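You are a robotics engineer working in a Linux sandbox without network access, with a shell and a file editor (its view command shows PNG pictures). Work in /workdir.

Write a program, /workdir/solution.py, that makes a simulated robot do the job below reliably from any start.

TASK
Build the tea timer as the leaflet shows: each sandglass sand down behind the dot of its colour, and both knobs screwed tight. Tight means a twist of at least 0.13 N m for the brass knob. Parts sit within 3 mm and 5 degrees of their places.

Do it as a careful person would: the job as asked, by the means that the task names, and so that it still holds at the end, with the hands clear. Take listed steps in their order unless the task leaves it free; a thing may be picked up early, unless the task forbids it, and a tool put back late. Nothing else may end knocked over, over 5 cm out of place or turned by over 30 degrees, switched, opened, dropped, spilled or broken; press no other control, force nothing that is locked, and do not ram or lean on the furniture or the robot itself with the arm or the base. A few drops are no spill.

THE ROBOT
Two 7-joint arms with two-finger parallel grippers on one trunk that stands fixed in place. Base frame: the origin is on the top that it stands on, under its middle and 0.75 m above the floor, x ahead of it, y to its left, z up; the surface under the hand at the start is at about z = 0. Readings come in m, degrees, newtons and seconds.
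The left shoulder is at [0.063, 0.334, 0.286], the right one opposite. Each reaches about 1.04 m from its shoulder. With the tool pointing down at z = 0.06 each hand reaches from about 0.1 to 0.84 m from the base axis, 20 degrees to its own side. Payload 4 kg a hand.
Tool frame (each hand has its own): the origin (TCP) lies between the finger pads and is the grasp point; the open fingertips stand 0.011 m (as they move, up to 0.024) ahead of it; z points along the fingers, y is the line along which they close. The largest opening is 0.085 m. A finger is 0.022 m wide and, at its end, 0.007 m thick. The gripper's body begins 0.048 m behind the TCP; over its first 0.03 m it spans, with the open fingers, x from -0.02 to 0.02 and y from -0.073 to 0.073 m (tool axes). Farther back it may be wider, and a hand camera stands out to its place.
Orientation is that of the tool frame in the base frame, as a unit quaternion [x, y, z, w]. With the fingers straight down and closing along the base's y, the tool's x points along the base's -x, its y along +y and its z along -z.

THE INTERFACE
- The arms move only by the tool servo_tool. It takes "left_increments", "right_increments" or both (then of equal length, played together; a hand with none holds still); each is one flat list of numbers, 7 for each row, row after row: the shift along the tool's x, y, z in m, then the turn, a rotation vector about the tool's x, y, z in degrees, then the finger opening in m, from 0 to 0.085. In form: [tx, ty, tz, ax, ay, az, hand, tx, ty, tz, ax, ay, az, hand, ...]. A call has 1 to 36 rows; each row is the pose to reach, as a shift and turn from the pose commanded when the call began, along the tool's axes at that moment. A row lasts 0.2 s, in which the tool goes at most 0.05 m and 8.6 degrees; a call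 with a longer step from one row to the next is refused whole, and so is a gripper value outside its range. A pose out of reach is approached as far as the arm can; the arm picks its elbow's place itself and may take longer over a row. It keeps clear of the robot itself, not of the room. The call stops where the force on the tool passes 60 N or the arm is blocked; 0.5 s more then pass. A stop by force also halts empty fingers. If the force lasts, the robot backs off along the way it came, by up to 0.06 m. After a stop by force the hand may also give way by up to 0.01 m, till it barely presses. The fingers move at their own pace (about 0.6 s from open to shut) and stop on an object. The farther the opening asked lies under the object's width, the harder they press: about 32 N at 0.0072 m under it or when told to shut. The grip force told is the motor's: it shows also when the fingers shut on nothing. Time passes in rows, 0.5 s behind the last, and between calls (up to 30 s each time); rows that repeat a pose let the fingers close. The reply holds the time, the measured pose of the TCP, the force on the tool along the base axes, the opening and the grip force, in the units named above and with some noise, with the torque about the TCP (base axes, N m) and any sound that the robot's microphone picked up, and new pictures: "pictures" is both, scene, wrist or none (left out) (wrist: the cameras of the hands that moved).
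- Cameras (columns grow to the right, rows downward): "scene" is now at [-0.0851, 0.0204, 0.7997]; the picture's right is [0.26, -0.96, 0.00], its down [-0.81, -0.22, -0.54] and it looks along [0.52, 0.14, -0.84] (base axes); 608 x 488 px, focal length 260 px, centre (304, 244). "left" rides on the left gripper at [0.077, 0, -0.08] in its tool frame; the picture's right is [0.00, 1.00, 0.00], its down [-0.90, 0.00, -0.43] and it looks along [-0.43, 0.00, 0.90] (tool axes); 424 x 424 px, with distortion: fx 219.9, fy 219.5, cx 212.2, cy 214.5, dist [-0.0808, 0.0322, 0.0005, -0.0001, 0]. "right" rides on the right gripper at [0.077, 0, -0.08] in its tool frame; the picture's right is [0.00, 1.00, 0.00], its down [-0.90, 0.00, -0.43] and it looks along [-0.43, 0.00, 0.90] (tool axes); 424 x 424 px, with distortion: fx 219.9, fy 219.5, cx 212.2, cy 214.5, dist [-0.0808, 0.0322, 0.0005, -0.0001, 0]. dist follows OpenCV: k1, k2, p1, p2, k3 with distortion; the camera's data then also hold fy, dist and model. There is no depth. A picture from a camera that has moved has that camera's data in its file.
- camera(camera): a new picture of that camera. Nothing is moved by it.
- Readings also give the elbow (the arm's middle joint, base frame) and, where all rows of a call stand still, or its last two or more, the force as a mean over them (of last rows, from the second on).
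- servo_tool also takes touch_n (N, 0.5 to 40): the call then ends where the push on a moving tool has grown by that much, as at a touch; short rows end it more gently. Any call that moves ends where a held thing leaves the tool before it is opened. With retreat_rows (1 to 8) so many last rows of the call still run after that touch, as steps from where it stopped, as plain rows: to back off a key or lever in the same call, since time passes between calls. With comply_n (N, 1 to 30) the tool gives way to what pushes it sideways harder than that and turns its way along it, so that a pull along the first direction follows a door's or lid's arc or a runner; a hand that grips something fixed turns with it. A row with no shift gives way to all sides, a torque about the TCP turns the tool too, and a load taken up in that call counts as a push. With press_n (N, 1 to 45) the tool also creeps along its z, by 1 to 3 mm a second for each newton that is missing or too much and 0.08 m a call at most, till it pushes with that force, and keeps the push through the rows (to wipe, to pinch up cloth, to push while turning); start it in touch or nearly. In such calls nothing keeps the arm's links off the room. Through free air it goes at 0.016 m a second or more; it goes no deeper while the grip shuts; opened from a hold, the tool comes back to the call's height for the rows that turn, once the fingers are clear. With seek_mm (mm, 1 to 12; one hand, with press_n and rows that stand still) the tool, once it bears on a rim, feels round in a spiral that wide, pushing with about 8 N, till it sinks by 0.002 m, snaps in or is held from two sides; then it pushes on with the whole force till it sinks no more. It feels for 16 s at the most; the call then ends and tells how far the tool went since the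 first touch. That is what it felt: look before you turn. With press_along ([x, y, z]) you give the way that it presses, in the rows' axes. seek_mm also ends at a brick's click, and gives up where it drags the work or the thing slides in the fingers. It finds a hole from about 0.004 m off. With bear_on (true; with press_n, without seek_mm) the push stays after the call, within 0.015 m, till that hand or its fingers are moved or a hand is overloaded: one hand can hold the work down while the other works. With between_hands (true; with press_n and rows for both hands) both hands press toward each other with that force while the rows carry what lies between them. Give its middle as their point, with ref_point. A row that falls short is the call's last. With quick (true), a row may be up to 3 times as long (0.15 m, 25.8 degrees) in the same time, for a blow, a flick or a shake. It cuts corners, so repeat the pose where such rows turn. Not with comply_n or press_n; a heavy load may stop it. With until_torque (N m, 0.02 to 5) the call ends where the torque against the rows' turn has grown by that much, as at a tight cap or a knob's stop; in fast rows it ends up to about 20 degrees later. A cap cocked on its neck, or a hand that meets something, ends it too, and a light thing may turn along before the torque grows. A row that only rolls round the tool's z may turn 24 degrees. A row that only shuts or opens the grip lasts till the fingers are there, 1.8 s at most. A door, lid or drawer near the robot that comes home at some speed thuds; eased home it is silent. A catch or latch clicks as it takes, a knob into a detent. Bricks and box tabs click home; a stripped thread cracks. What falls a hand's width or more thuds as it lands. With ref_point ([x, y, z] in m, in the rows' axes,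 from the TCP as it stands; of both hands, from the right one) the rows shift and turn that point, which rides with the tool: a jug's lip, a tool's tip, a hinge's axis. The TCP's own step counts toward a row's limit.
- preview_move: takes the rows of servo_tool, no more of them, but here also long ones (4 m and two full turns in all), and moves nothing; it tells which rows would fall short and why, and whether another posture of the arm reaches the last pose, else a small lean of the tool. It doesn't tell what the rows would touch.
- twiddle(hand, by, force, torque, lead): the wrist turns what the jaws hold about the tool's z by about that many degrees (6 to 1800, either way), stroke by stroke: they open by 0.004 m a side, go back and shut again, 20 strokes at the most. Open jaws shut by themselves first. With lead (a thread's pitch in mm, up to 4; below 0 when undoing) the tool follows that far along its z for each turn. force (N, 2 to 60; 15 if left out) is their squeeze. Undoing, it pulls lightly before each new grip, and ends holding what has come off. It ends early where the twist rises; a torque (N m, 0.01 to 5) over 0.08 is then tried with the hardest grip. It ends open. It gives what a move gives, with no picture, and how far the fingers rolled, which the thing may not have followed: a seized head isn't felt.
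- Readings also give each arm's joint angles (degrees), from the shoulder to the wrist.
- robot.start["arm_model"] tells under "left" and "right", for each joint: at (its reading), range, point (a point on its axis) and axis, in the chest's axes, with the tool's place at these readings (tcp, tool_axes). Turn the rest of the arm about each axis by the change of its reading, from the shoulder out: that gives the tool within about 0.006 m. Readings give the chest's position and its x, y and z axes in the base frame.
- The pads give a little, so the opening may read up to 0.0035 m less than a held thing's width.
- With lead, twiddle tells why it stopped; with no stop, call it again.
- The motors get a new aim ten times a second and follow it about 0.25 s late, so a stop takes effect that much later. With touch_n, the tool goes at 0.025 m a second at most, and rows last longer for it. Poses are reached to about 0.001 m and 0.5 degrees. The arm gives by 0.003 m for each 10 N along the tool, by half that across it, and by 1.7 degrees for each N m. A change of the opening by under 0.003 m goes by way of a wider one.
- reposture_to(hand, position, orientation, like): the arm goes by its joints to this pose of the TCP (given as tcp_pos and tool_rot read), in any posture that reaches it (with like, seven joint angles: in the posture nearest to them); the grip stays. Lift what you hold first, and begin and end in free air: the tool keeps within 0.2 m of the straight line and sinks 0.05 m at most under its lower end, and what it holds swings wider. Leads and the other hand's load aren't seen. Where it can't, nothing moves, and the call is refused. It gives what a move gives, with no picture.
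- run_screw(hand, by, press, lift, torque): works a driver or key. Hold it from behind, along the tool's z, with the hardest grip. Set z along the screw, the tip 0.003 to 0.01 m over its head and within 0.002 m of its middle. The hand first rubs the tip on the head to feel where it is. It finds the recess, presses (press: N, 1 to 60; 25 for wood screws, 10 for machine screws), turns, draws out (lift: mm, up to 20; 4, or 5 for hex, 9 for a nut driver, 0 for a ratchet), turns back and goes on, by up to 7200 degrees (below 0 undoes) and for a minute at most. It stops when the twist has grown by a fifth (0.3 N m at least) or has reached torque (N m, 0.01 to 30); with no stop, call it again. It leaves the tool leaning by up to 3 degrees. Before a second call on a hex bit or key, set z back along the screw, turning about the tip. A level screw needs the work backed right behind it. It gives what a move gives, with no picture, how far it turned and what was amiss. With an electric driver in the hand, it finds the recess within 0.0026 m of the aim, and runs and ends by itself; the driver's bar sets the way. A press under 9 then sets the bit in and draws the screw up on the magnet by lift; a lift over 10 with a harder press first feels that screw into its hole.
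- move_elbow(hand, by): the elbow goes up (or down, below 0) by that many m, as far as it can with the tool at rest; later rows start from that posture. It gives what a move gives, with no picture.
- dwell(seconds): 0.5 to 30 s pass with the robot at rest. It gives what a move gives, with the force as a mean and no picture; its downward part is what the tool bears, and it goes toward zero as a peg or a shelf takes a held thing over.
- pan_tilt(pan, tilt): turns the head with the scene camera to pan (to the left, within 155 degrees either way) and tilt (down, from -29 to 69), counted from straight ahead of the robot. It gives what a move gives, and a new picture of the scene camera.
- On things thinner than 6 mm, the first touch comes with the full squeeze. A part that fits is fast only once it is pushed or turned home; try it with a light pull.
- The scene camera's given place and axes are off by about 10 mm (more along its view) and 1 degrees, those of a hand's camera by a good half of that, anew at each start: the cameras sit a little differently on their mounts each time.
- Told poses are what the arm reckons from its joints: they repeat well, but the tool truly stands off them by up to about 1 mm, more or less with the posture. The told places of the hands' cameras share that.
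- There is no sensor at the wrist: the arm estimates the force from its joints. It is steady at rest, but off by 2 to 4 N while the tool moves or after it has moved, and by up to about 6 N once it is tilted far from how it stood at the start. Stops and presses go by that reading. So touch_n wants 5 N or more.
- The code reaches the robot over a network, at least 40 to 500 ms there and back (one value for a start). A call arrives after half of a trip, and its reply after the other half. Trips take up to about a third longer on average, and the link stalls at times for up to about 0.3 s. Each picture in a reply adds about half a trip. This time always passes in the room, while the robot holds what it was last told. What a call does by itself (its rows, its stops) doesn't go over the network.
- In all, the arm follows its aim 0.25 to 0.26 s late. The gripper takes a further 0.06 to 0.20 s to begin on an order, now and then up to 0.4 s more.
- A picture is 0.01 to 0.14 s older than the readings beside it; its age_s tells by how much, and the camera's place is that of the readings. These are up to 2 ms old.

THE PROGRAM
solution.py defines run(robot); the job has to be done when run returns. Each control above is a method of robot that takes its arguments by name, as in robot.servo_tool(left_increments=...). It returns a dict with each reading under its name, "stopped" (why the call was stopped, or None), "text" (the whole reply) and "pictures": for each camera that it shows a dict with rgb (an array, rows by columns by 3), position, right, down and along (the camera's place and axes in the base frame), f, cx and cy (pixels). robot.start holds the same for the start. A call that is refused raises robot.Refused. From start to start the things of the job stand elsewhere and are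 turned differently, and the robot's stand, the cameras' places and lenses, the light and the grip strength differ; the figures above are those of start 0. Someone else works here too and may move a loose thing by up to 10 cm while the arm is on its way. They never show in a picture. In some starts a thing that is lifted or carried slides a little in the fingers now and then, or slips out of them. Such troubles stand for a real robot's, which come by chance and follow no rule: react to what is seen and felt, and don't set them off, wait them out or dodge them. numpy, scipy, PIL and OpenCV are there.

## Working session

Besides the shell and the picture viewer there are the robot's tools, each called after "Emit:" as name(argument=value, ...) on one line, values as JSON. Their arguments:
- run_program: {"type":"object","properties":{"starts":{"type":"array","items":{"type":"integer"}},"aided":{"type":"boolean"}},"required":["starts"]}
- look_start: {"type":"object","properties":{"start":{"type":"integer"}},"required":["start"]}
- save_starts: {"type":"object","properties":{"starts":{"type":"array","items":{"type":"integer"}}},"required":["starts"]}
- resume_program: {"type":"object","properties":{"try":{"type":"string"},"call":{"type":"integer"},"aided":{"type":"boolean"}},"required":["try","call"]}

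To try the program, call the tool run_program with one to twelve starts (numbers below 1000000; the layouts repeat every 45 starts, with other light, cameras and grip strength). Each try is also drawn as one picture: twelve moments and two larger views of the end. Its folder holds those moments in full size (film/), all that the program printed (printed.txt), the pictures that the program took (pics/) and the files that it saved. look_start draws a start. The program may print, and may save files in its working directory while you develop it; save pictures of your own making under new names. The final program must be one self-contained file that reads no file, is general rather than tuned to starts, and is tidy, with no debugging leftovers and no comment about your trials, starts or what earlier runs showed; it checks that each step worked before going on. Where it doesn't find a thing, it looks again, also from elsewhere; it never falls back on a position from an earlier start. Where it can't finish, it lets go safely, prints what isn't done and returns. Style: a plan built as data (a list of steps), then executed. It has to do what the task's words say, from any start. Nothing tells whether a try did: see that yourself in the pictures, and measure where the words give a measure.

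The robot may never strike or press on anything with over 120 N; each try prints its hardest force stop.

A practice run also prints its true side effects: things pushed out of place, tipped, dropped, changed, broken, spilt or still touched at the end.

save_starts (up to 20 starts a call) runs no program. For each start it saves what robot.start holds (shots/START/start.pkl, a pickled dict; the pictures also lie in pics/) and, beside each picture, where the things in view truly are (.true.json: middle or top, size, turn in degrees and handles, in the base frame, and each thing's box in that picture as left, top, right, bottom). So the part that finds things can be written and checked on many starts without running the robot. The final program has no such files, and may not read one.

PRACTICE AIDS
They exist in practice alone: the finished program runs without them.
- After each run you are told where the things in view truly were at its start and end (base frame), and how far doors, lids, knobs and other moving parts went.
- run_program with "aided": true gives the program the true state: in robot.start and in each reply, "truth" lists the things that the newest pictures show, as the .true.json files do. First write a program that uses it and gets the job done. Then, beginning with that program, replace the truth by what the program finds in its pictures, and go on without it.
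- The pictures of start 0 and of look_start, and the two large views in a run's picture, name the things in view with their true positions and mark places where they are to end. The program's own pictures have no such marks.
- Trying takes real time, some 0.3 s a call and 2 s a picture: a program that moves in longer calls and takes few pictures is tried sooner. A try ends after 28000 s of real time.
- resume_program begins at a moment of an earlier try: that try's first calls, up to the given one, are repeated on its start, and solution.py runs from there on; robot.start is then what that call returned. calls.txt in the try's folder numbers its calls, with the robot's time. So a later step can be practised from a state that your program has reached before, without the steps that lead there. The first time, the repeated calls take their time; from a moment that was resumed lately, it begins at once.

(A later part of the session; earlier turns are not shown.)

View /workdir/v/a.png

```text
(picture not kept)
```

```bash
cd /workdir && cat src/00_head.py src/20_arm.py src/50_rig.py
```

```text
"""Builds the tea timer of the leaflet: sandglasses, pillars, top plate, knobs.

The job is the list PLAN at the end of this file. Every part is found with the hand
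cameras, picked with a grasp that also suits its place, measured in the fingers, lowered
by touch and looked at again. Lengths are in metres and angles in degrees unless a table
says otherwise; a pose is a 4 x 4 matrix in the base frame.
"""
import contextlib
import itertools
from collections import Counter, namedtuple
from dataclasses import dataclass

import cv2
import numpy as np
from scipy import ndimage
from scipy.optimize import least_squares
from scipy.sparse.csgraph import dijkstra
from scipy.spatial.transform import Rotation

MM = 1e-3
X, Y, Z = np.eye(3)
HANDS = ("left", "right")


class Trouble(Exception):
    """A step did not work out as planned."""


class NoWay(Trouble):
    """An arm cannot get to where it is wanted; nothing has moved."""


class FootMoved(Trouble):
    """The foot does not show where it was."""


class Missing(Trouble):
    """A part has been looked for everywhere in vain."""


# ---------------------------------------------------------------- the arms

# Balls (mm) that cover a finger, mirrored in x: x, out from the pad, back from the tip, radius.
FINGER_BALLS = np.array([
    (11, 0, 0, 0), (11, 7, 0, 0), (11, 13.5, 7, 0), (7.5, 3.5, 3.5, 3.5), (2, 3.5, 3.5, 3.5),
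    (5, 7, 13, 7), (5, 7, 24, 7), (5, 8, 35, 8), (8, 13, 45, 12), (7, 21, 52, 12)]) * MM
# Balls (mm) that cover the gripper's body and its camera: x, y, z in the tool frame, radius.
BODY_BALLS = np.array([
    (0, 0, -68, 20), (0, 22, -68, 20), (0, -22, -68, 20), (0, 0, -105, 43), (0, 0, -135, 44),
    (0, 0, -170, 47), (0, 0, -215, 50), (0, 0, -260, 52), (-42, 0, -108, 28), (55, 0, -110, 26),
    (82, 0, -103, 31), (60, 22, -162, 33), (60, -22, -162, 33)]) * MM
KNUCKLE = np.array([7, 57, -78, 15]) * MM
LINK_RADII = np.array([65, 65, 70, 80, 65, 60, 60, 70]) * MM
JOINT_MARGIN = 11.0
SWIVELS = np.arange(-90, 91, 15)


def fingertip(opening):
    """How far the fingertips stand ahead of the TCP: the fingers swing on links."""
    return np.sqrt(0.05715 ** 2 - (opening / 2 - 0.0049) ** 2) - 0.032


def hand_balls(opening):
    finger = FINGER_BALLS * (1, 1, -1, 1) + (0, opening / 2, fingertip(opening), 0)
    finger = np.vstack([finger, (finger[-1] + KNUCKLE) / 2, KNUCKLE])
    mirrored = [finger * (x, y, 1, 1) for x in (1, -1) for y in (1, -1)]
    return np.vstack(mirrored + [BODY_BALLS])


def link_centres(shoulder, elbow, wrist):
    """The centres of the balls that cover the upper arm and the forearm."""
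    upper = [shoulder + (elbow - shoulder) * share for share in (0.4, 0.6, 0.8, 1)]
    return np.stack(upper + [elbow + (wrist - elbow) * share for share in (0.25, 0.5, 0.75, 1)], -2)


def ball_gaps(poses, balls, solids):
    """The gaps between the solids and the balls that ride on each pose."""
    return distance(carry(poses, balls[:, :3]), solids) - balls[:, 3]


def crowding(gaps, radii):
    """A cost for narrow gaps, endless at a touch. The bulkier a piece, the more room it wants."""
    return np.where(gaps < 0, np.inf, 3 * np.maximum(1 - gaps / (0.004 + 0.5 * radii), 0) ** 2).max(-1)


class Arm:
    """Kinematics and bulk of one arm, from the robot's own model of it."""

    def __init__(self, name, start):
        model = start["arm_model"][name]
        chest = shift(start["chest position"])
        chest[:3, :3] = np.array(start["chest axes"]).T
        self.at = np.array(model["at"])
        self.low, self.high = np.array(model["range"]).T
        self.points = carry(chest, np.array(model["point"]))
        self.axes = unit(np.array(model["axis"]) @ chest[:3, :3].T)
        self.twists = np.zeros((7, 4, 4))
        self.twists[:, :3, :3] = np.cross(np.eye(3), self.axes[:, None])
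        self.twists[:, :3, 3] = np.cross(self.points, self.axes)
        tool = Rotation.from_matrix(np.array(model["tool_axes"]).T).as_rotvec()
        self.tool = chest @ shift(model["tcp"]) @ spin(tool)
        points, axes, tool = self.frames(np.zeros(7))
        self.signs = np.sign(axes.sum(1))
        self.shoulder = np.r_[points[0, :2], points[1, 2]]
        self.upper, self.fore, self.hand = np.diff([*points[1::2, 2], tool[2, 3]])

    def frames(self, joints):
        """The joints' points and axes, and the tool's pose."""
        change = np.radians(joints - self.at)[..., None, None]
        steps = np.eye(4) + np.sin(change) * self.twists + (1 - np.cos(change)) * (self.twists @ self.twists)
        total, points, axes = np.eye(4), [], []
        for i in range(7):
            total = total @ steps[..., i, :, :]
            points.append(total[..., :3, :3] @ self.points[i] + total[..., :3, 3])
            axes.append(total[..., :3, :3] @ self.axes[i])
        return np.stack(points, -2), np.stack(axes, -2), total @ self.tool

    def postures(self, poses, solids):
        """Rough joint angles for each pose, for all swivels of the elbow, and how awkward they are."""
        poses = poses[..., None, :, :]
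        reach = poses[..., :3, 3] - self.hand * poses[..., :3, 2] - self.shoulder
        span, line = length(reach)[..., None], unit(reach)
        up = unit(Z - line * line[..., 2:])
        swivel = np.radians(SWIVELS)[:, None]
        foot = (self.upper ** 2 - self.fore ** 2 + span ** 2) / (2 * span)
        rise = np.sqrt(np.maximum(self.upper ** 2 - foot ** 2, 0))
        elbow = foot * line + rise * (up * np.cos(swivel) + np.cross(line, up) * np.sin(swivel))
        found = []
        for shoulder_side in (1, -1):
            frame, joints = np.eye(4), []
            for link, side in ((elbow, shoulder_side), (reach - elbow, 1), (poses[..., :3, 2], 1)):
                x, y, z = np.moveaxis((unit(link)[..., None, :] @ frame[..., :3, :3])[..., 0, :], -1, 0)
                joints += [np.degrees(np.arctan2(side * y, side * x)), side * np.degrees(np.arccos(z.clip(-1, 1)))]
                frame = frame @ turn(Z, joints[-2]) @ turn(Y, joints[-1])
            rest = np.swapaxes(frame[..., :3, :3], -1, -2) @ poses[..., :3, :3]
            joints.append(np.degrees(np.arctan2(-rest[..., 1, 0], -rest[..., 0, 0])))
            found.append(np.stack(joints, -1) * self.signs)
        joints = np.concatenate(found, -2)
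        links = link_centres(self.shoulder, self.shoulder + elbow, self.shoulder + reach)
        awkward = (SWIVELS / 60) ** 2 + crowding(distance(links, solids) - LINK_RADII, LINK_RADII)
        return joints, np.tile(awkward, 2) + np.sum((joints[..., [2, 4]] / 150) ** 2, -1) + self.strain(joints)

    def strain(self, joints):
        """A cost that grows toward the joints' ends and a straight wrist, and is endless close to them."""
        room = np.minimum(np.minimum(joints - self.low, self.high - joints).min(-1), joints[..., 5] - 5)
        return np.where(room > JOINT_MARGIN, np.maximum(1 - room / 35, 0) ** 2 * 3, np.inf)

    def follow(self, joints, poses, rounds=2):
        """The joint angles along a row of poses, moving the joints as little as the servo does."""
        track = []
        for pose in poses:
            for _ in range(rounds):
                points, axes, tool = self.frames(joints)
                jacobian = np.concatenate([np.cross(axes, tool[..., None, :3, 3] - points), axes], -1)
                error = np.concatenate([pose[:3, 3] - tool[..., :3, 3],
                                        rotation_vector(pose @ np.linalg.inv(tool))], -1)
                gram = np.swapaxes(jacobian, -1, -2) @ jacobian + 1e-5 * np.eye(6)
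                joints = joints + np.degrees(jacobian @ np.linalg.solve(gram, error[..., None]))[..., 0]
            track.append(joints)
        return np.stack(track, -2)

    def gaps(self, joints, balls, solids):
        """The gaps that the balls of the links and of the hand keep from the solids and from the upper arm."""
        points, _, tool = self.frames(joints)
        links = link_centres(*(points[..., i, :] for i in (1, 3, 5)))
        own = length(carry(tool, balls[:, :3])[..., None, :] - links[..., None, :4, :]) - balls[:, 3:] - LINK_RADII[:4]
        hand = np.minimum(own.min(-1), ball_gaps(tool, balls, solids))
        return np.concatenate([distance(links, solids) - LINK_RADII, hand], -1)

    def solids(self, joints, opening):
        """The arm as an obstacle to the other one."""
        points, _, tool = self.frames(joints)
        palm, camera, mount = carry(tool, np.array([(0, 0, -0.11), (0.07, 0, -0.11), (0.05, 0, -0.17)]))
        low, high = (-0.011, opening / 2, -0.025), (0.011, opening / 2 + 0.015, fingertip(opening))
        fingers = [box(low, high, tool @ turn(Z, side)) for side in (0, 180)]
        return [capsule(points[1], points[3], 0.075), capsule(points[3], points[5], 0.065),
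                capsule(points[5], palm, 0.06), capsule(camera, mount, 0.05),
                box((-0.022, -0.075, -0.1), (0.022, 0.075, -0.025), tool), *fingers]


# ---------------------------------------------------------------- moving

CAMERA = np.array([0.077, 0, -0.08])
AIMS = along(CAMERA, [(-0.26, side, 0.97) for side in (0, 0.45, -0.45)])  # into the clear part of a hand's picture
WIDE_OPEN = 0.085
PARKED = np.array([4.0, -22, 0, 80, 0, 65, 0])  # joint angles: high over its own shoulder, out of the other's way
ESCAPES = unit(np.array([Z, Z + X, Z - X, Z + Y, Z - Y]))  # the ways in which a hand may get out of a tight spot
TRAVEL_GAP, VIEW_GAP = 0.015, 0.02
NOTHING = np.zeros((0, 4))

# A way to a pose: its cost, and the joint angles at the pose and at the end of each move that starts there.
Reach = namedtuple("Reach", "cost pose joints ends")
OUT_OF_REACH = Reach(np.inf, None, None, None)


def other(hand):
    return HANDS[1 - HANDS.index(hand)]


class Rig:
    """The robot's controls, with moves that keep clear of what `scenery` returns."""

    def __init__(self, robot, scenery):
        self.robot, self.state, self.scenery = robot, robot.start, scenery
        self.arms = {hand: Arm(hand, robot.start) for hand in HANDS}
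        self.opening = {hand: WIDE_OPEN for hand in HANDS}
        self.load = {hand: NOTHING for hand in HANDS}
        self.random = np.random.default_rng(0)
        head = np.array(robot.start["pictures"]["scene"]["position"])
        self.stand = [drum(np.eye(4), 0.065, 0, 0.08), box((-0.06, -0.04, 0.06), (0.095, 0.04, 0.12)),
                      capsule((0.005, 0, 0.1), head, 0.035), capsule(head, head + 0.1 * Z, 0.12),
                      box((-2, -0.01, 0), (-0.1, 0.01, 2)), box((-2, -2, 0), (-0.33, 2, 2))]
        self.stand += [capsule(arm.shoulder * (1, 1, 0), arm.shoulder, 0.055) for arm in self.arms.values()]

    def pose(self, hand):
        turned = Rotation.from_quat(self.state[hand + "_tool_rot"]).as_rotvec()
        return shift(self.state[hand + "_tcp_pos"]) @ spin(turned)

    def joints(self, hand):
        return np.array(self.state[hand + "_joint angles"])

    def balls(self, hand):
        return np.vstack([hand_balls(self.state[hand + "_opening"]), self.load[hand]])

    def obstacles(self, hand, alone=False):
        """All that the arm has to keep clear of; if `alone`, once the other arm is parked."""
        rival = other(hand)
        joints = PARKED if alone else self.joints(rival)
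        solids = self.stand + self.scenery() + self.arms[rival].solids(joints, self.state[rival + "_opening"])
        if len(self.load[rival]):
            solids.append(capsule(*carry(self.arms[rival].frames(joints)[2], self.load[rival][[0, -1], :3]), 0.022))
        return solids

    def call(self, control, **arguments):
        """Runs a control and tells why it stopped early, if it did."""
        try:
            self.state = getattr(self.robot, control)(**arguments)
        except self.robot.Refused as refusal:
            raise NoWay(f"{control} was refused: {refusal}") from None
        return self.state["stopped"]

    def rows(self, hand, steps, **options):
        rows = np.c_[steps[:, :3, 3], np.degrees(rotation_vector(steps)), np.full(len(steps), self.opening[hand])]
        return self.call("servo_tool", **{hand + "_increments": rows.ravel().tolist()}, **options)

    def slide(self, hand, goal, stride=0.02, **options):
        """Moves the tool in a straight line, `stride` per row."""
        while True:
            step = np.linalg.inv(self.pose(hand)) @ goal
            count = int(max(length(step[:3, 3]) / stride, np.degrees(length(rotation_vector(step))) / 8)) + 1
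            stopped = self.rows(hand, between(np.eye(4), step, count)[:36], **options)
            if stopped or count <= 36:
                return stopped

    def hold_still(self, hand, count, **options):
        return self.rows(hand, np.tile(np.eye(4), (count, 1, 1)), **options)

    def grip(self, hand, opening):
        if opening != self.opening[hand]:
            self.opening[hand] = opening
            self.hold_still(hand, 4)
        return self.state[hand + "_opening"]

    def reach(self, hand, pose, ends, balls, solids, gap=0.0):
        """The best posture for a pose from which the servo can also go straight to each of the `ends`."""
        arm = self.arms[hand]
        joints, cost = arm.postures(pose, solids)
        cost = cost + np.abs(joints - self.joints(hand)).max(-1) / 300
        best = [i for i in np.argsort(cost)[:10] if np.isfinite(cost[i])]
        if not best:
            return OUT_OF_REACH
        lines = [between(pose, end, 9) for end in ends]
        tracks = [arm.follow(joints[best], [pose], 4)]
        tracks += [arm.follow(tracks[0][:, 0], line) for line in lines]
        every = np.concatenate(tracks, 1)
        error = np.abs(arm.frames(every)[2] - np.concatenate([[pose], *lines])).max((1, 2, 3))
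        tight = crowding(arm.gaps(every, balls, solids) - gap, np.r_[LINK_RADII, balls[:, 3]])
        cost = np.where(error < 0.002, cost[best] + (arm.strain(every) + tight).max(-1), np.inf)
        i = np.argmin(cost)
        return Reach(cost[i], pose, tracks[0][i, 0], [track[i, -1] for track in tracks[1:]])

    def easiest(self, hand, poses, ends, balls, solids):
        """The best reach among several poses, each with its own ends."""
        every = np.stack([poses, *ends], 1)
        rough = crowding(ball_gaps(every, balls, solids), balls[:, 3]).max(-1)
        free = np.flatnonzero(np.isfinite(rough))
        if len(free):
            rough[free] += self.arms[hand].postures(every[free], solids)[1].min(-1).max(-1)
        best = OUT_OF_REACH
        for i in np.argsort(rough)[:6]:
            if rough[i] + 0.3 < best.cost:
                best = min(best, self.reach(hand, poses[i], every[i, 1:], balls, solids), key=lambda way: way.cost)
        return best

    def either_hand(self, poses, ends, balls):
        """The hand that reaches one of the poses best while the other is parked, and its way."""
        ways = {hand: self.easiest(hand, poses, ends, balls, self.obstacles(hand, alone=True)) for hand in HANDS}
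        return min(ways.items(), key=lambda item: item[1].cost)

    def route(self, hand, goal, barred):
        """Stops in joint space that lead to the goal without the barred legs, from a roadmap checked as needed."""
        arm, start = self.arms[hand], self.joints(hand)
        balls, solids = self.balls(hand), self.obstacles(hand)
        stops = [start, goal, PARKED]
        for joints, way in itertools.product((start, goal), ESCAPES):
            line = shift(np.arange(1, 9)[:, None] * 0.03 * way) @ arm.frames(joints)[2]
            stops += list(arm.follow(joints, line)[[1, 3, 7]])
        stops, checked = np.array(stops), {}
        for _ in range(6):
            gaps = np.minimum(arm.gaps(stops, balls, solids).min(-1) - 0.001, TRAVEL_GAP)
            usable = (gaps >= TRAVEL_GAP) & np.isfinite(arm.strain(stops))
            usable[:2] = True
            weights = (np.abs(stops[:, None] - stops).max(-1) + 20) * np.outer(usable, usable)
            while True:
                for (i, j), free in checked.items():
                    weights[i, j] *= free
                before = dijkstra(weights, indices=0, return_predecessors=True)[1]
                path = [1]
                while before[path[0]] >= 0:
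                    path.insert(0, before[path[0]])
                if path[0] != 0:
                    break
                for i, j in zip(path, path[1:]):
                    if (i, j) not in checked:
                        line = np.linspace(stops[i], stops[j], int(np.abs(stops[i] - stops[j]).max() / 1.5) + 2)
                        checked[i, j] = (arm.gaps(line, balls, solids).min() >= min(gaps[i], gaps[j])
                                         and all(np.abs(stops[[i, j]] - leg).max() > 10 for leg in barred))
                if all(checked[leg] for leg in zip(path, path[1:])):
                    return stops[path]
            pairs = self.random.choice(stops[usable], (2, 25))
            blend = pairs[0] + self.random.random((25, 1)) * (pairs[1] - pairs[0])
            stops = np.vstack([stops, blend + self.random.normal(0, 20, (25, 7))])
        raise NoWay(f"the {hand} arm has no free way")

    def travel(self, hand, goal):
        """Takes the arm to the joint angles through free air, by another route where the robot refuses one."""
        barred = []
        for _ in range(6):
            stops = self.route(hand, goal, barred)
            for leg in zip(stops, stops[1:]):
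                if not self._swing(hand, *leg):
                    barred.append(leg)
                    break
            else:
                return
        raise NoWay(f"the {hand} arm has no free way")

    def _swing(self, hand, start, end):
        """One leg in joint space, split as long as the tool would stray far. Tells whether it ended as planned."""
        joints = np.linspace(start, end, 21)
        tools = self.arms[hand].frames(joints)[2]
        track = tools[:, :3, 3]
        line = np.linspace(track[0], track[-1], 21)
        if length(track - line).max() > 0.12 or track[:, 2].min() < line[:, 2].min() - 0.03:
            return self._swing(hand, start, joints[10]) and self._swing(hand, joints[10], end)
        if np.abs(end - start).max() > 0.2:
            quaternion = Rotation.from_matrix(tools[-1, :3, :3]).as_quat()
            try:
                stopped = self.call("reposture_to", hand=hand, position=track[-1].tolist(),
                                    orientation=quaternion.tolist(), like=end.tolist())
            except NoWay:
                return False
            if stopped:
                raise Trouble(f"the {hand} arm was stopped: {stopped}")
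        return np.abs(self.joints(hand) - end).max() < 25

    def face(self, hand, target, reach, slants, dislike, reserved=(), floor=0.0):
        """Takes the camera to a clear view of the target from a side that `dislike` spares, the hand over `floor`."""
        solids, balls = self.obstacles(hand) + list(reserved), self.balls(hand)
        rays = np.array([leaning[:3, 2] for leaning in leanings(180 - np.array(slants), 20)])
        reaches = reach * np.array([1, 1.2, 1.45])
        lines = target - rays[:, None] * np.arange(0.02, reach, 0.005)[:, None]
        cost = dislike(rays) + 4 * (1 - ramp(distance(lines, solids)[:, 6:].min(-1), 0, 0.02))
        cost += 2 * (distance(lines[:, :6], reserved).min(-1) < 0.002)
        cameras = along(target - reaches[:, None, None] * rays, rays)
        poses = cameras[:, :, None, None] @ turn(Z, np.arange(0, 360, 45))[:, None] @ np.linalg.inv(AIMS)
        cost = cost[:, None, None] + np.array([0, 1, 2.2])[:, None, None, None] + np.tile([0, 0.8, 0.8], (8, 1))
        poses, cost, solids = poses.reshape(-1, 4, 4), cost.ravel(), solids + [box((-2, -2, -1), (2, 2, floor))]
        free = np.flatnonzero(ball_gaps(poses, balls, solids).min(-1) > VIEW_GAP + 0.003)
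        free = free[np.argsort(cost[free])[:1000]]
        joints, awkward = self.arms[hand].postures(poses[free], solids)
        cost = cost[free] + (1.5 * awkward + np.abs(joints - self.joints(hand)).max(-1) / 80).min(-1)
        for i in free[np.argsort(cost)[:min(np.isfinite(cost).sum(), 25)]]:
            way = self.reach(hand, poses[i], [], balls, solids, VIEW_GAP)
            if np.isfinite(way.cost):
                with contextlib.suppress(NoWay):
                    self.travel(hand, way.joints)
                    return True
        return False

    def park(self, hand):
        """Takes an arm out of the way. Where it is hemmed in, the other arm goes first, and then it rises by touch."""
        for attempt, name in enumerate([hand, other(hand)] * 4):
            if attempt > 2 and self.pose(name)[2, 3] < 0.33:
                self.slide(name, raised(self.pose(name), 0.05), 0.005, touch_n=10)
            with contextlib.suppress(NoWay):
                if np.abs(self.joints(name) - PARKED).max() > 10:
                    self.travel(name, PARKED)
                if name == hand:
                    return
        raise NoWay(f"the {hand} arm is hemmed in")

    def snap(self, hand, mount):
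        picture = self.robot.camera(camera=hand)["pictures"][hand]
        near = [name for name in HANDS if length(self.pose(name)[:3, 3] - self.pose(hand)[:3, 3]) < 0.3]
        return View(picture, mount, [(self.pose(name), self.state[name + "_opening"]) for name in near])
```

```bash
cd /workdir && ls runs/026_start2039/film; python - <<'EOF'
from PIL import Image
im=Image.open('/workdir/runs/026_start2039/film.png'); print(im.size)
EOF
cat src/60_bench.py
```

```text
00_0s.png
01_45s.png
02_73s.png
03_124s.png
04_181s.png
05_262s.png
06_326s.png
07_457s.png
08_632s.png
09_898s.png
10_1027s.png
11_1171s.png
(1280, 1000)
# ---------------------------------------------------------------- the bench

# Where a part belongs: on which post of the foot, and how high its middle is as it enters and when it sits.
Seat = namedtuple("Seat", "kind post entry height")
ANCHORED, ADRIFT = 0.2 * MM, 1.5 * MM  # the sway of a watching camera, with and without a correction against the timer
# Where the arms stay out until the foot is found.
UNSEEN = [box((0.16, -0.6, 0), (2, 2, 0.27)), box((-1, 0.44, 0), (2, 2, 2)), box((0.66, -2, 0), (2, 2, 2))]


def surroundings(place):
    """The keep-out zones round the place where the timer is built: walls, leaflet, cups and kettle."""
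    walls = [box((-1, 0.54, 0), (2, 2, 2), place), box((0.45, -2, 0), (2, 2, 2), place)]
    leaflet = box((0.31, -0.1, 0), (1, 0.55, 0.31), place)
    cups = [drum(place @ shift((x, y, 0)), 0.041, 0, 0.073) for x in (0.174, 0.275) for y in (-0.013, 0.075)]
    kettle = [drum(place @ shift((0.218, -0.13, 0)), 0.07, 0, 0.152),
              box((0.155, -0.245, 0), (0.265, -0.13, 0.27), place),
              box((0.19, -0.13, 0.1), (0.26, -0.04, 0.152), place)]
    return [*walls, leaflet, *cups, *kettle]


class Bench:
    """What is known about the things on the table, and the looking that keeps it up to date."""

    def __init__(self, robot, kinds):
        self.rig = Rig(robot, lambda: self.solids() + self.unseen)
        self.mounts = {hand: np.zeros(6) for hand in HANDS}
        self.room, self.unseen = [], UNSEEN
        self.foot, self.colours = None, None
        self.unused = list(kinds)   # the parts that are neither built in nor held
        self.loose = []             # sightings of those
        self.built = {}             # (kind, post): its seat
        self.looks = []             # the target and the direction of each picture taken on a tour

    def seat_pose(self, seat):
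        posts = {"left rod": ROD_Y[0], "right rod": ROD_Y[1], "middle": 0.0, **dict(zip(self.colours, SOCKET_Y))}
        return self.foot @ shift((0, posts[seat.post], seat.height)) @ turn(Z, 90)

    def timer(self):
        """The foot with all that is built on it."""
        if self.foot is None:
            return []
        rods = [drum(self.foot @ shift(Y * y), 0.003, 0, ROD_TOP) for y in ROD_Y]
        parts = [placed(seat.kind, self.seat_pose(seat)) for seat in self.built.values()]
        return [box((-0.04, -0.09, 0), (0.04, 0.09, FOOT_TOP), self.foot)] + rods + parts

    def solids(self):
        return [TABLE] + self.room + self.timer() + [placed(seen.kind, seen.pose) for seen in self.loose]

    def missing(self):
        """The parts that are about, but have not been sighted."""
        return list((Counter(self.unused) - Counter(seen.kind for seen in self.loose)).elements())

    def forget(self, part):
        self.loose = [seen for seen in self.loose if seen is not part]

    @contextlib.contextmanager
    def without(self, part):
        """Leaves a loose part out of account for a while."""
        loose = self.loose
        self.forget(part)
        try:
            yield
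        finally:
            self.loose = loose

    def snap(self, hand):
        return self.rig.snap(hand, self.mounts[hand])

    def tour(self, hand, target, reach, count):
        """Pictures of the target from different sides, and from other ones than before where that is easy."""
        self.rig.park(other(hand))
        views, earlier = [], [ray for point, ray in self.looks if length(point - target) < 0.015]

        def known(rays):
            return (sum(6 * np.exp(-(angle(rays, view.ray(target)) / 32) ** 2) for view in views)
                    + sum(np.exp(-(angle(rays, ray) / 20) ** 2) for ray in earlier))

        floor = max((2 * kind.solid.half[2] + 0.008 for kind in self.missing()), default=0.0)  # one may stand anywhere
        while len(views) < count and self.rig.face(hand, target, reach, (20, 35, 50), known, floor=floor):
            views.append(self.snap(hand))
        self.looks += [(target, view.ray(target)) for view in views]
        return views

    def nearer_hand(self, point):
        return HANDS[int(point[1] < 0)]

    def inspect(self, target, reach, count=3):
        """A tour with the nearer hand or, if that gets too few views, with the other as well."""
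        hand = self.nearer_hand(target)
        views = self.tour(hand, target, reach, count)
        return views if len(views) > 1 else views + self.tour(other(hand), target, reach, count - len(views))

    def spot_foot(self, hands):
        """Looks over the table from above till the three dots show."""
        for hand, y in itertools.product(hands, (0, 0.15, -0.15)):
            middle = np.array([0.28, y, 0])
            for view in self.tour(hand, middle, 0.45, 1):
                score, foot, colours = spot_foot(view, middle, 0.25)
                if score > 0.5 and self.colours in (None, colours):
                    self.foot, self.colours = foot, colours
                    return hand
        raise Trouble("the foot is not to be seen")

    def calibrate(self, hand):
        for reach in (0.22, 0.25):
            views = self.tour(hand, self.foot[:3, 3] + 0.03 * Z, reach, 4)
            found = calibrate(views, self.foot, self.colours) if views else Fit(None, 0)
            if found.support > FOUND:
                self.foot = found.pose
                return
            self.mounts[hand][:] = 0
            self.spot_foot([hand])
        raise Trouble(f"the {hand} camera gets no clear view of the foot")

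    def landmarks(self):
        """The pieces by which the timer is recognised: dots, rods, and the sandglasses and plate once they sit."""
        seats = [seat for seat in self.built.values() if seat.kind not in (PILLAR, KNOB)]
        to_foot = np.linalg.inv(self.foot)
        return foot_pieces(self.colours) + [Piece(carry(to_foot @ self.seat_pose(seat), piece.points), piece.colour)
                                            for seat in seats for piece in seat.kind.pieces]

    def screens(self):
        """The parts that may hide a landmark."""
        seats = [seat for seat in self.built.values() if seat.kind not in GLASSES.values()]
        return ([placed(seat.kind, self.seat_pose(seat)) for seat in seats]
                + [placed(seen.kind, seen.pose) for seen in self.loose])

    def shows_foot(self, views, screens):
        """Whether enough of the timer's outline is open to the views to measure it by."""
        screens = self.screens() + screens
        lines = [line for view in views for line in outline(view, self.landmarks(), self.foot, screens)]
        return sum(len(points) for points, _, _ in lines) > 40 * len(views)

    def track_foot(self, views, screens=()):
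        """Follows the foot, which slides easily, and tells whether the views still show it."""
        screens = self.screens() + list(screens)
        stayed, moved = (fit(self.landmarks(), self.foot, views, (way, way, 0.02, 0.01, 0.01, way / 2), screens)
                         for way in (1, 5))
        found = moved if moved.support > stayed.support + 0.04 else stayed
        if found.support > TRACKED:
            self.foot = found.pose
        return found.support > TRACKED

    def anchor(self, view, point, screens):
        """Puts a view's camera right against the timer, so that the arm's errors drop out. Gives the correction."""
        view.sway, screens = ANCHORED, self.screens() + screens
        found = fit(self.landmarks(), self.foot, [view], (1, 1, 0.7, 0.1, 0.1, 0.1), screens, shift(point), (3, 2, 2))
        correction = self.foot @ np.linalg.inv(found.pose)
        view.told = correction @ view.told
        return correction

    def find_foot(self, hand):
        """Looks for the foot where it was, then all over the table."""
        for _ in range(2):
            views = self.tour(hand, self.foot[:3, 3] + 0.05 * Z, 0.25, 3)
            if self.track_foot(views):
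                return
            last = self.foot
            spots = [spot_foot(view, last[:3, 3], 0.15) for view in views]
            for _, foot, colours in sorted(spots, key=lambda spot: -spot[0]):
                self.foot = foot if colours == self.colours else last
                if self.track_foot(views):
                    return
            self.foot = last
            self.spot_foot([hand])
        raise Trouble("the foot is not to be seen")

    def seated(self, seat, views):
        """Whether the views show the part of a seat in its place."""
        built, screens = self.built, [placed(seat.kind, self.seat_pose(seat))]
        self.built = {place: taken for place, taken in built.items() if place != seat[:2]}
        if self.shows_foot(views, screens):
            self.track_foot(views, screens)
        self.built, goal = built, self.seat_pose(seat)
        solids = [solid for solid in self.timer() if length(solid.pose[:3, 3] - goal[:3, 3]) > 0.012]
        lean = 0.5 if seat.kind in (KNOB, PLATE) else 3
        pose, support = fit(seat.kind.pieces, goal, views, (2, 2, 2, lean, lean, 1), solids)
        off = pose[:3, 3] - goal[:3, 3]
        return support > 0.35 and max(length(off[:2]), abs(off[2])) < 0.003 and angle(pose[:3, 2], Z) < 5

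    def verify(self, seats, views):
        """Looks whether parts sit, and once more from other sides before they count as loose again."""
        upset = [seat for seat in seats if not self.seated(seat, views)]
        upset = [seat for seat in upset if not self.seated(seat, self.inspect(self.seat_pose(seat)[:3, 3], 0.2))]
        for seat in upset:
            del self.built[seat[:2]]
            self.unused.append(seat.kind)
            self.loose.append(Sighting(seat.kind, self.seat_pose(seat), 0.0))
        if upset:
            raise Trouble("out of place: " + ", ".join(seat.kind.name for seat in upset))

    def review(self, views, centre, span, guess=None):
        """Measures the loose parts round the centre anew and searches there for those that are missing."""
        for part in [seen for seen in self.loose if length(seen.pose[:2, 3] - centre[:2]) < span]:
            self.forget(part)
            solids = self.solids()
            again, points = sight(part.kind, part.pose, views, solids), carry(part.pose, part.kind.inside)
            if again.merit > SURE:
                self.loose.append(again)
            elif again.merit > FOUND or sum(view.sees(points, solids).all() for view in views) < 2:
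                self.loose.append(part)
        found = identify(self.missing(), views, np.r_[centre[:2] - span, 0], np.r_[centre[:2] + span, 0.13],
                         self.solids()[1:], [guess] if guess else [])
        self.loose += found
        return found

    def scan(self, spot):
        self.review(self.inspect(spot, 0.3), spot, 0.2)

    def hunting_spots(self):
        sideways = (0.22, -0.22, 0, 0.4, -0.4)
        return [self.foot[:3, 3] * (0, 1, 0) + (x, y, 0.03) for x in (0.28, 0.42, 0.12) for y in sideways]

    def survey(self):
        """Finds the foot, learns how the cameras sit, and finds the parts on both sides."""
        for hand in HANDS:
            self.rig.slide(hand, raised(self.rig.pose(hand), max(0.36 - self.rig.pose(hand)[2, 3], 0)), 0.04)
        for hand in HANDS:
            self.rig.park(hand)
        self.spot_foot(HANDS)
        self.room, self.unseen = surroundings(shift(self.foot[:3, 3])), [box((0.1, -0.5, 0), (0.45, 0.5, 0.1))]
        for hand in HANDS:
            self.calibrate(hand)
        self.room = surroundings(shift(self.foot[:3, 3]))
        for spot in self.hunting_spots()[:3]:
            if self.missing():
                self.scan(spot)
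        self.unseen = []

    def locate(self, kind, near):
        """A fresh, close sighting of a loose part of this kind. Looks about for it, first round `near`."""
        spots = sorted(self.hunting_spots(), key=lambda spot: length(spot - near))
        spots.insert(0, near * (1, 1, 0) + 0.03 * Z)
        for _ in range(len(spots) + 10):
            known = [seen for seen in self.loose if seen.kind is kind]
            if known:
                guess = min(known, key=lambda seen: length(seen.pose[:3, 3] - near))
                centre = guess.pose[:3, 3]
                views = self.inspect(centre, 0.22 if kind is PLATE else 0.19)
                self.forget(guess)
                for seen in self.review(views, centre, 0.14, guess):
                    if seen.kind is kind and length(seen.pose[:3, 3] - centre) < 0.03:
                        return seen, views
                spots.insert(0, centre * (1, 1, 0) + 0.03 * Z)
            elif spots:
                self.scan(spots.pop(0))
        raise Missing(f"the {kind.name} is nowhere to be seen")
```

```bash
cd /workdir && sed -n 1,260p src/70_job.py
```

```text
# ---------------------------------------------------------------- the job

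HOVER = 0.06          # the hand comes and goes along its own axis, from this far back
NEAR = 0.04           # and it goes the last of that way by touch
LIFT = 0.07
OVERHEAD = 0.155      # parts are carried in with their lower end this high
PEEK = 0.06           # the plate comes in this far beside the row, which it would hide from the hand's camera
UNDER_PLATE = 0.08    # the height at which a camera at the side looks past the plate and the fingers that hold it
SQUEEZE = 0.009       # the opening asked for lies this much under a part's width
LEVEL, ASLANT = 0.1, 0.3  # slopes of the line along which the fingers close
TIGHT = 0.2           # N m
PITCH = 0.001
DETOUR = 6.0          # the cost of a pass from hand to hand
LAST_RESORT = 14.0    # and of a pinch with the very fingertips before it
MEETING_POINTS = ((0.3, 0, 0.27), (0.38, 0, 0.34))

# A part in the fingers: the hand, its kind and its pose in the tool frame.
Held = namedtuple("Held", "hand kind pose")
# A way to pick a part up, the opening of the fingers as they come, and whether that grasp suits the seat.
Pick = namedtuple("Pick", "cost hand way opening direct")
NO_PICK = Pick(np.inf, None, OUT_OF_REACH, None, False)


def cheapest(*options):
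    return min(options, key=lambda option: option.cost)


def spun(kind, poses, slope=LEVEL):
    """The poses turned about the part's axis in every way that lets the fingers close within this slope."""
    poses = np.array(poses)
    level = poses if kind is PLATE else along(poses[:, :3, 3], poses[:, :3, 2])
    every = (level[:, None] @ turn(Z, kind.spins)).reshape(-1, 4, 4)
    return every[(np.abs(every[:, 2, 2]) > 0.9) | (np.abs(every[:, 2, 1]) < slope)]


def between_pads(pose):
    """The pose in the tool frame that a part takes as the pads shut on it."""
    return shift(pose[:3, 3] * (1, 0, 1)) @ turn(Y, np.degrees(np.arctan2(pose[0, 2], pose[2, 2])))


def core(kind):
    """Points along the middle of a part, so that balls of 15 mm round them cover it."""
    if kind is PLATE:
        return points_mm(range(-75, 76, 15), (-9, 9), [0])
    return kind.solid.half * np.linspace(-0.8, 0.8, 7)[:, None]


def pushers():
    """The tool's poses, upright and leaning, whose shut fingertips come down just behind the origin."""
    spots, leans = points_mm((-3, -9), (0, 7, -7), [0]), range(-45, 46, 15)
    for roll, pitch, twist in itertools.product(leans, leans, range(0, 360, 90)):
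        tool = turn(X, roll) @ turn(Y, 180 + pitch) @ turn(Z, twist)
        x, _, z = carry(tool, points_mm((-11, 11), (-7, 7), [0])).T
        yield from shift(spots - (x.max(), 0, z.min())) @ backed(tool, fingertip(0))


def pushes(part, things):
    """The free ways to push a lying part, shortest first: the shift, the part's pose after it, the tool's before."""
    kind, pose, _ = part
    x, y, _ = pose[:3, 0 if abs(pose[2, 2]) > 0.6 else 2]
    frames = shift(pose[:3, 3]) @ turn(Z, np.degrees(np.arctan2(y, x)) + np.arange(0, 360, 45 if kind is KNOB else 90))
    rest = frames[0] if kind is PLATE else pose  # a plate that leans on something falls flat
    stances = list(pushers())
    for way, frame in itertools.product(np.linspace(0.045, 0.12, 6), frames):
        move = way * frame[:3, 0]
        gaps = distance(carry(pose, core(kind)) + np.linspace(0 * move, move, 12)[:, None], things).min(-1)
        if gaps.min() > min(gaps[0], 0.015) - 0.002:
            rear = carry(np.linalg.inv(frame) @ pose, kind.surface)[:, 0].min()
            tools = frame @ shift((rear, 0, -0.002)) @ stances
            clear = ball_gaps(tools, hand_balls(0), [placed(kind, pose)]).min(-1) > 0.002
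            yield shift(move), shift(move - 0.012 * frame[:3, 0]) @ rest, tools[clear]


class Job:
    def __init__(self, robot, plan):
        self.bench = Bench(robot, [step.seat.kind for step in plan if step.action is Job.build])
        self.rig = self.bench.rig
        self.held = None
        self.origin = None       # where the held part was picked up
        self.seat = None         # and where it is to go
        self.last_place = None   # where a part was last left or lost
        self.correction = None   # of the watching camera's place, for as long as it stays there

    def survey(self, _):
        self.bench.survey()
        self.last_place = self.bench.foot[:3, 3]

    # ---- picking

    def way_down(self, hand, kind, in_hand, goals, approach):
        """The best way to set a part down at one of the goals, coming from `approach` off it, and to leave it."""
        tools = spun(kind, goals) @ np.linalg.inv(in_hand)
        return self.rig.easiest(hand, tools, [shift(approach) @ tools, backed(tools, HOVER)],
                                hand_balls(kind.width + 0.007), self.rig.obstacles(hand, alone=True))

    def way_to_seat(self, hand, in_hand, seat):
        goal = self.bench.seat_pose(seat)
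        approach = (OVERHEAD - lowest(seat.kind, goal)) * Z + PEEK * (seat.kind is PLATE) * self.bench.foot[:3, 0]
        return self.way_down(hand, seat.kind, in_hand, [goal], approach)

    def way_up(self, hand, part, grasp):
        """The best way to pick a part up with this grasp. In a tight spot the fingers come narrow, or aslant too."""
        kind, best = part.kind, NO_PICK
        things, solids = self.bench.solids()[1:], self.rig.obstacles(hand, alone=True)
        for extra, slack, slope in ((0, 0.018, LEVEL), (1.5, 0.008, LEVEL), (5, 0.008, ASLANT)):
            tools, opening = spun(kind, [part.pose], slope) @ grasp.pose, kind.width + slack
            can_shut = ball_gaps(tools, hand_balls(kind.width), things).min(-1) > 0
            tools = tools[can_shut & (angle(tools[:, :3, 2], -Z) < 48)]
            if len(tools) and extra < best.cost - 1:
                ends = [backed(tools, HOVER), raised(tools, LIFT)]
                way = self.rig.easiest(hand, tools, ends, hand_balls(opening), solids)
                best = cheapest(best, Pick(way.cost + extra + grasp.cost, hand, way, opening, False))
        return best

    def choose(self, part, seat):
        """The best pick: one that takes the part straight to its seat, or else any that gets it off the table."""
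        best = NO_PICK
        with self.bench.without(part):
            for grasp, hand in itertools.product(part.kind.grasps, HANDS):
                pick = self.way_up(hand, part, grasp) if grasp.cost + 1 < best.cost else NO_PICK
                if pick.cost < best.cost:
                    down = self.way_to_seat(hand, np.linalg.inv(grasp.pose), seat)
                    best = cheapest(best, pick._replace(cost=pick.cost + down.cost, direct=True))
            for grasp, hand in itertools.product(part.kind.holds, HANDS):
                if grasp.cost + DETOUR < best.cost:
                    pick = self.way_up(hand, part, grasp)
                    best = cheapest(best, pick._replace(cost=pick.cost + DETOUR))
        return best

    def hemmed_in(self, seat):
        """Whether the parts for a seat lie so that only a last resort would get one."""
        costs = [self.choose(part, seat).cost for part in self.bench.loose if seat and part.kind is seat.kind]
        return min(costs, default=0) > LAST_RESORT

    def way_out(self, part, seat):
        """The hand, its way and the shift for a push that takes a part from a tight spot to where it can be picked."""
        with self.bench.without(part):
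            for move, rest, tools in pushes(part, self.rig.stand + self.bench.solids()[1:]):
                ends = [backed(tools, HOVER), move @ tools, backed(move @ tools, HOVER)]
                hand, way = self.rig.either_hand(tools, ends, hand_balls(0))
                if np.isfinite(way.cost) and self.choose(part._replace(pose=rest), seat).hand:
                    return hand, way, move
        raise NoWay(f"no hand can take the {part.kind.name} as it lies, nor push it free")

    def push_free(self, part, seat):
        rig, (hand, way, move) = self.rig, self.way_out(part, seat)
        rig.park(other(hand))
        rig.grip(hand, 0.0)
        rig.travel(hand, way.ends[0])
        if not rig.slide(hand, way.pose, 0.003, touch_n=7):
            rig.slide(hand, move @ way.pose, 0.004, touch_n=11)
        pushed = shift((rig.pose(hand) - way.pose)[:3, 3] * (1, 1, 0)) @ part.pose
        self.bench.forget(part)
        self.bench.loose.append(part._replace(pose=pushed))
        self.last_place = pushed[:3, 3]
        rig.slide(hand, backed(rig.pose(hand), HOVER), 0.008)
        rig.grip(hand, part.kind.width)

    def close_on(self, hand, kind, tool, leeway):
        """Moves the open fingers in by touch and shuts them. They may stop short by the leeway, but not grip askew."""
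        rig, opening = self.rig, self.rig.opening[hand]
        rig.slide(hand, backed(tool, NEAR))
        if rig.slide(hand, tool, 0.003, touch_n=7):
            rig.slide(hand, backed(rig.pose(hand), 0.002))
        arrived = length(rig.pose(hand)[:3, 3] - tool[:3, 3]) < leeway
        if not (arrived and -0.005 < rig.grip(hand, kind.width - SQUEEZE) - kind.width < 0.0015):
            rig.grip(hand, opening)
            rig.slide(hand, backed(rig.pose(hand), HOVER), 0.008)
            raise Trouble(f"the fingers did not get round the {kind.name}")

    def pick(self, part, views, pick):
        rig, bench, hand, kind = self.rig, self.bench, pick.hand, part.kind
        rig.park(other(hand))
        rig.grip(hand, pick.opening)
        rig.travel(hand, pick.way.ends[0])
        rig.slide(hand, backed(pick.way.pose, NEAR), 0.005)
        self.last_place = part.pose[:3, 3]
        with bench.without(part):
            view, solids = bench.snap(hand), bench.solids()
        if fit(kind.pieces, part.pose, [view], (2, 2, 1, 0.3, 0.3, 1), solids, spans=(3, 2)).support < 0.2:
            raise Trouble(f"the {kind.name} is no longer where it was seen")
        again = fit(kind.pieces, part.pose, views + [view], (2, 2, 2, 0.01, 0.01, 0.01), solids, spans=(3, 2, 2))
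        self.close_on(hand, kind, shift(again.pose[:3, 3] - part.pose[:3, 3]) @ pick.way.pose, 0.009)
        bench.forget(part)
        bench.unused.remove(kind)
        self.hold(hand, kind, between_pads(np.linalg.inv(rig.pose(hand)) @ again.pose))
        self.origin = again.pose
        rig.slide(hand, raised(rig.pose(hand), 0.02), 0.004)
        rig.slide(hand, raised(rig.pose(hand), LIFT - 0.02))
        if distance(self.origin[:3, 3], bench.timer()) < 0.005:
            self.lift_off()
        self.check_grip()

    def hold(self, hand, kind, pose):
        self.held = Held(hand, kind, pose)
        self.rig.load[hand] = np.insert(carry(pose, core(kind)), 3, 0.015, axis=1)

    def held_pose(self):
        return self.rig.pose(self.held.hand) @ self.held.pose

    def height(self):
        return self.held_pose()[2, 3]

    def empty_hand(self):
        self.last_place = self.held_pose()[:3, 3]
        self.bench.unused.append(self.held.kind)
        self.rig.load[self.held.hand], self.held = NOTHING, None

    def let_go(self):
        """Opens the fingers just clear of the part and draws the hand back."""
        hand, kind, _ = self.held
        self.empty_hand()
        self.rig.grip(hand, kind.width + 0.007)
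        self.rig.slide(hand, backed(self.rig.pose(hand), HOVER), 0.008)

    def check_grip(self):
        hand, kind, _ = self.held
        if self.rig.state[hand + "_opening"] < kind.width - 0.006:
            self.empty_hand()
            self.rig.grip(hand, kind.width)
            raise Trouble(f"the {kind.name} slipped out of the fingers")

    def measure(self, views):
        """Finds anew how the part sits between the pads, where it may have slid or swung."""
        hand, kind, pose = self.held
        tool, timer = self.rig.pose(hand), self.bench.timer()

        def fitted(start, slid, swung):
            askew = 0.2 if kind is PLATE else 0.6 * swung
            found = fit(kind.pieces, start, views, (slid, 0.5, 1.5 * slid, askew, swung, askew), timer, tool).pose
            return Fit(found, np.mean([borne_out(kind.pieces, found, view, timer) for view in views]))

        found = fitted(tool @ pose, 1.8, 1 if kind is KNOB else 2)
        if found.support < FOUND:
            starts = [raised(tool, -sunk) @ turn(Y, swung) @ pose for sunk in (0, 0.007) for swung in range(-35, 36, 7)]
            wide = max((fitted(start, 3, 5) for start in starts), key=lambda found: found.support)
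            found = wide if wide.support > max(found.support + 0.12, 0.4) else found
        if found.support > 0.2:
            self.hold(hand, kind, np.linalg.inv(tool) @ found.pose)

    def meeting(self, seat):
        """The ways of the giving and of the taking hand to a place in the air where the part can pass between them."""
        rig, (giver, kind, pose) = self.rig, self.held
        taker, room = other(giver), rig.stand + rig.scenery()
        grasp = min(kind.grasps,
                    key=lambda grasp: grasp.cost + self.way_to_seat(taker, np.linalg.inv(grasp.pose), seat).cost)
        places = np.concatenate([shift(point) @ leanings((20, 45, 65, 90), 30) for point in MEETING_POINTS])
        parts = places[:, None] @ turn(Z, kind.spins)
        gives, takes = parts @ np.linalg.inv(pose), parts @ grasp.pose
        rough = sum(rig.arms[hand].postures(tools[:, ::2], room)[1].min((1, 2))
                    for hand, tools in ((giver, gives), (taker, takes)))
        best, balls = (OUT_OF_REACH, OUT_OF_REACH), hand_balls(kind.width + 0.012)
        for i in np.argsort(rough)[:20]:
            give = rig.easiest(giver, gives[i], [backed(gives[i], HOVER)], rig.balls(giver), room)
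            if give.cost < best[0].cost + best[1].cost:
                arm = rig.arms[giver].solids(give.joints, kind.width) + rig.arms[giver].solids(give.ends[0], kind.width)
                take = rig.easiest(taker, takes[i], [backed(takes[i], HOVER)], balls, room + arm)
                best = min(best, (give, take), key=lambda pair: pair[0].cost + pair[1].cost)
        if not np.isfinite(best[1].cost):
            raise NoWay(f"the hands cannot pass the {kind.name} between them")
```

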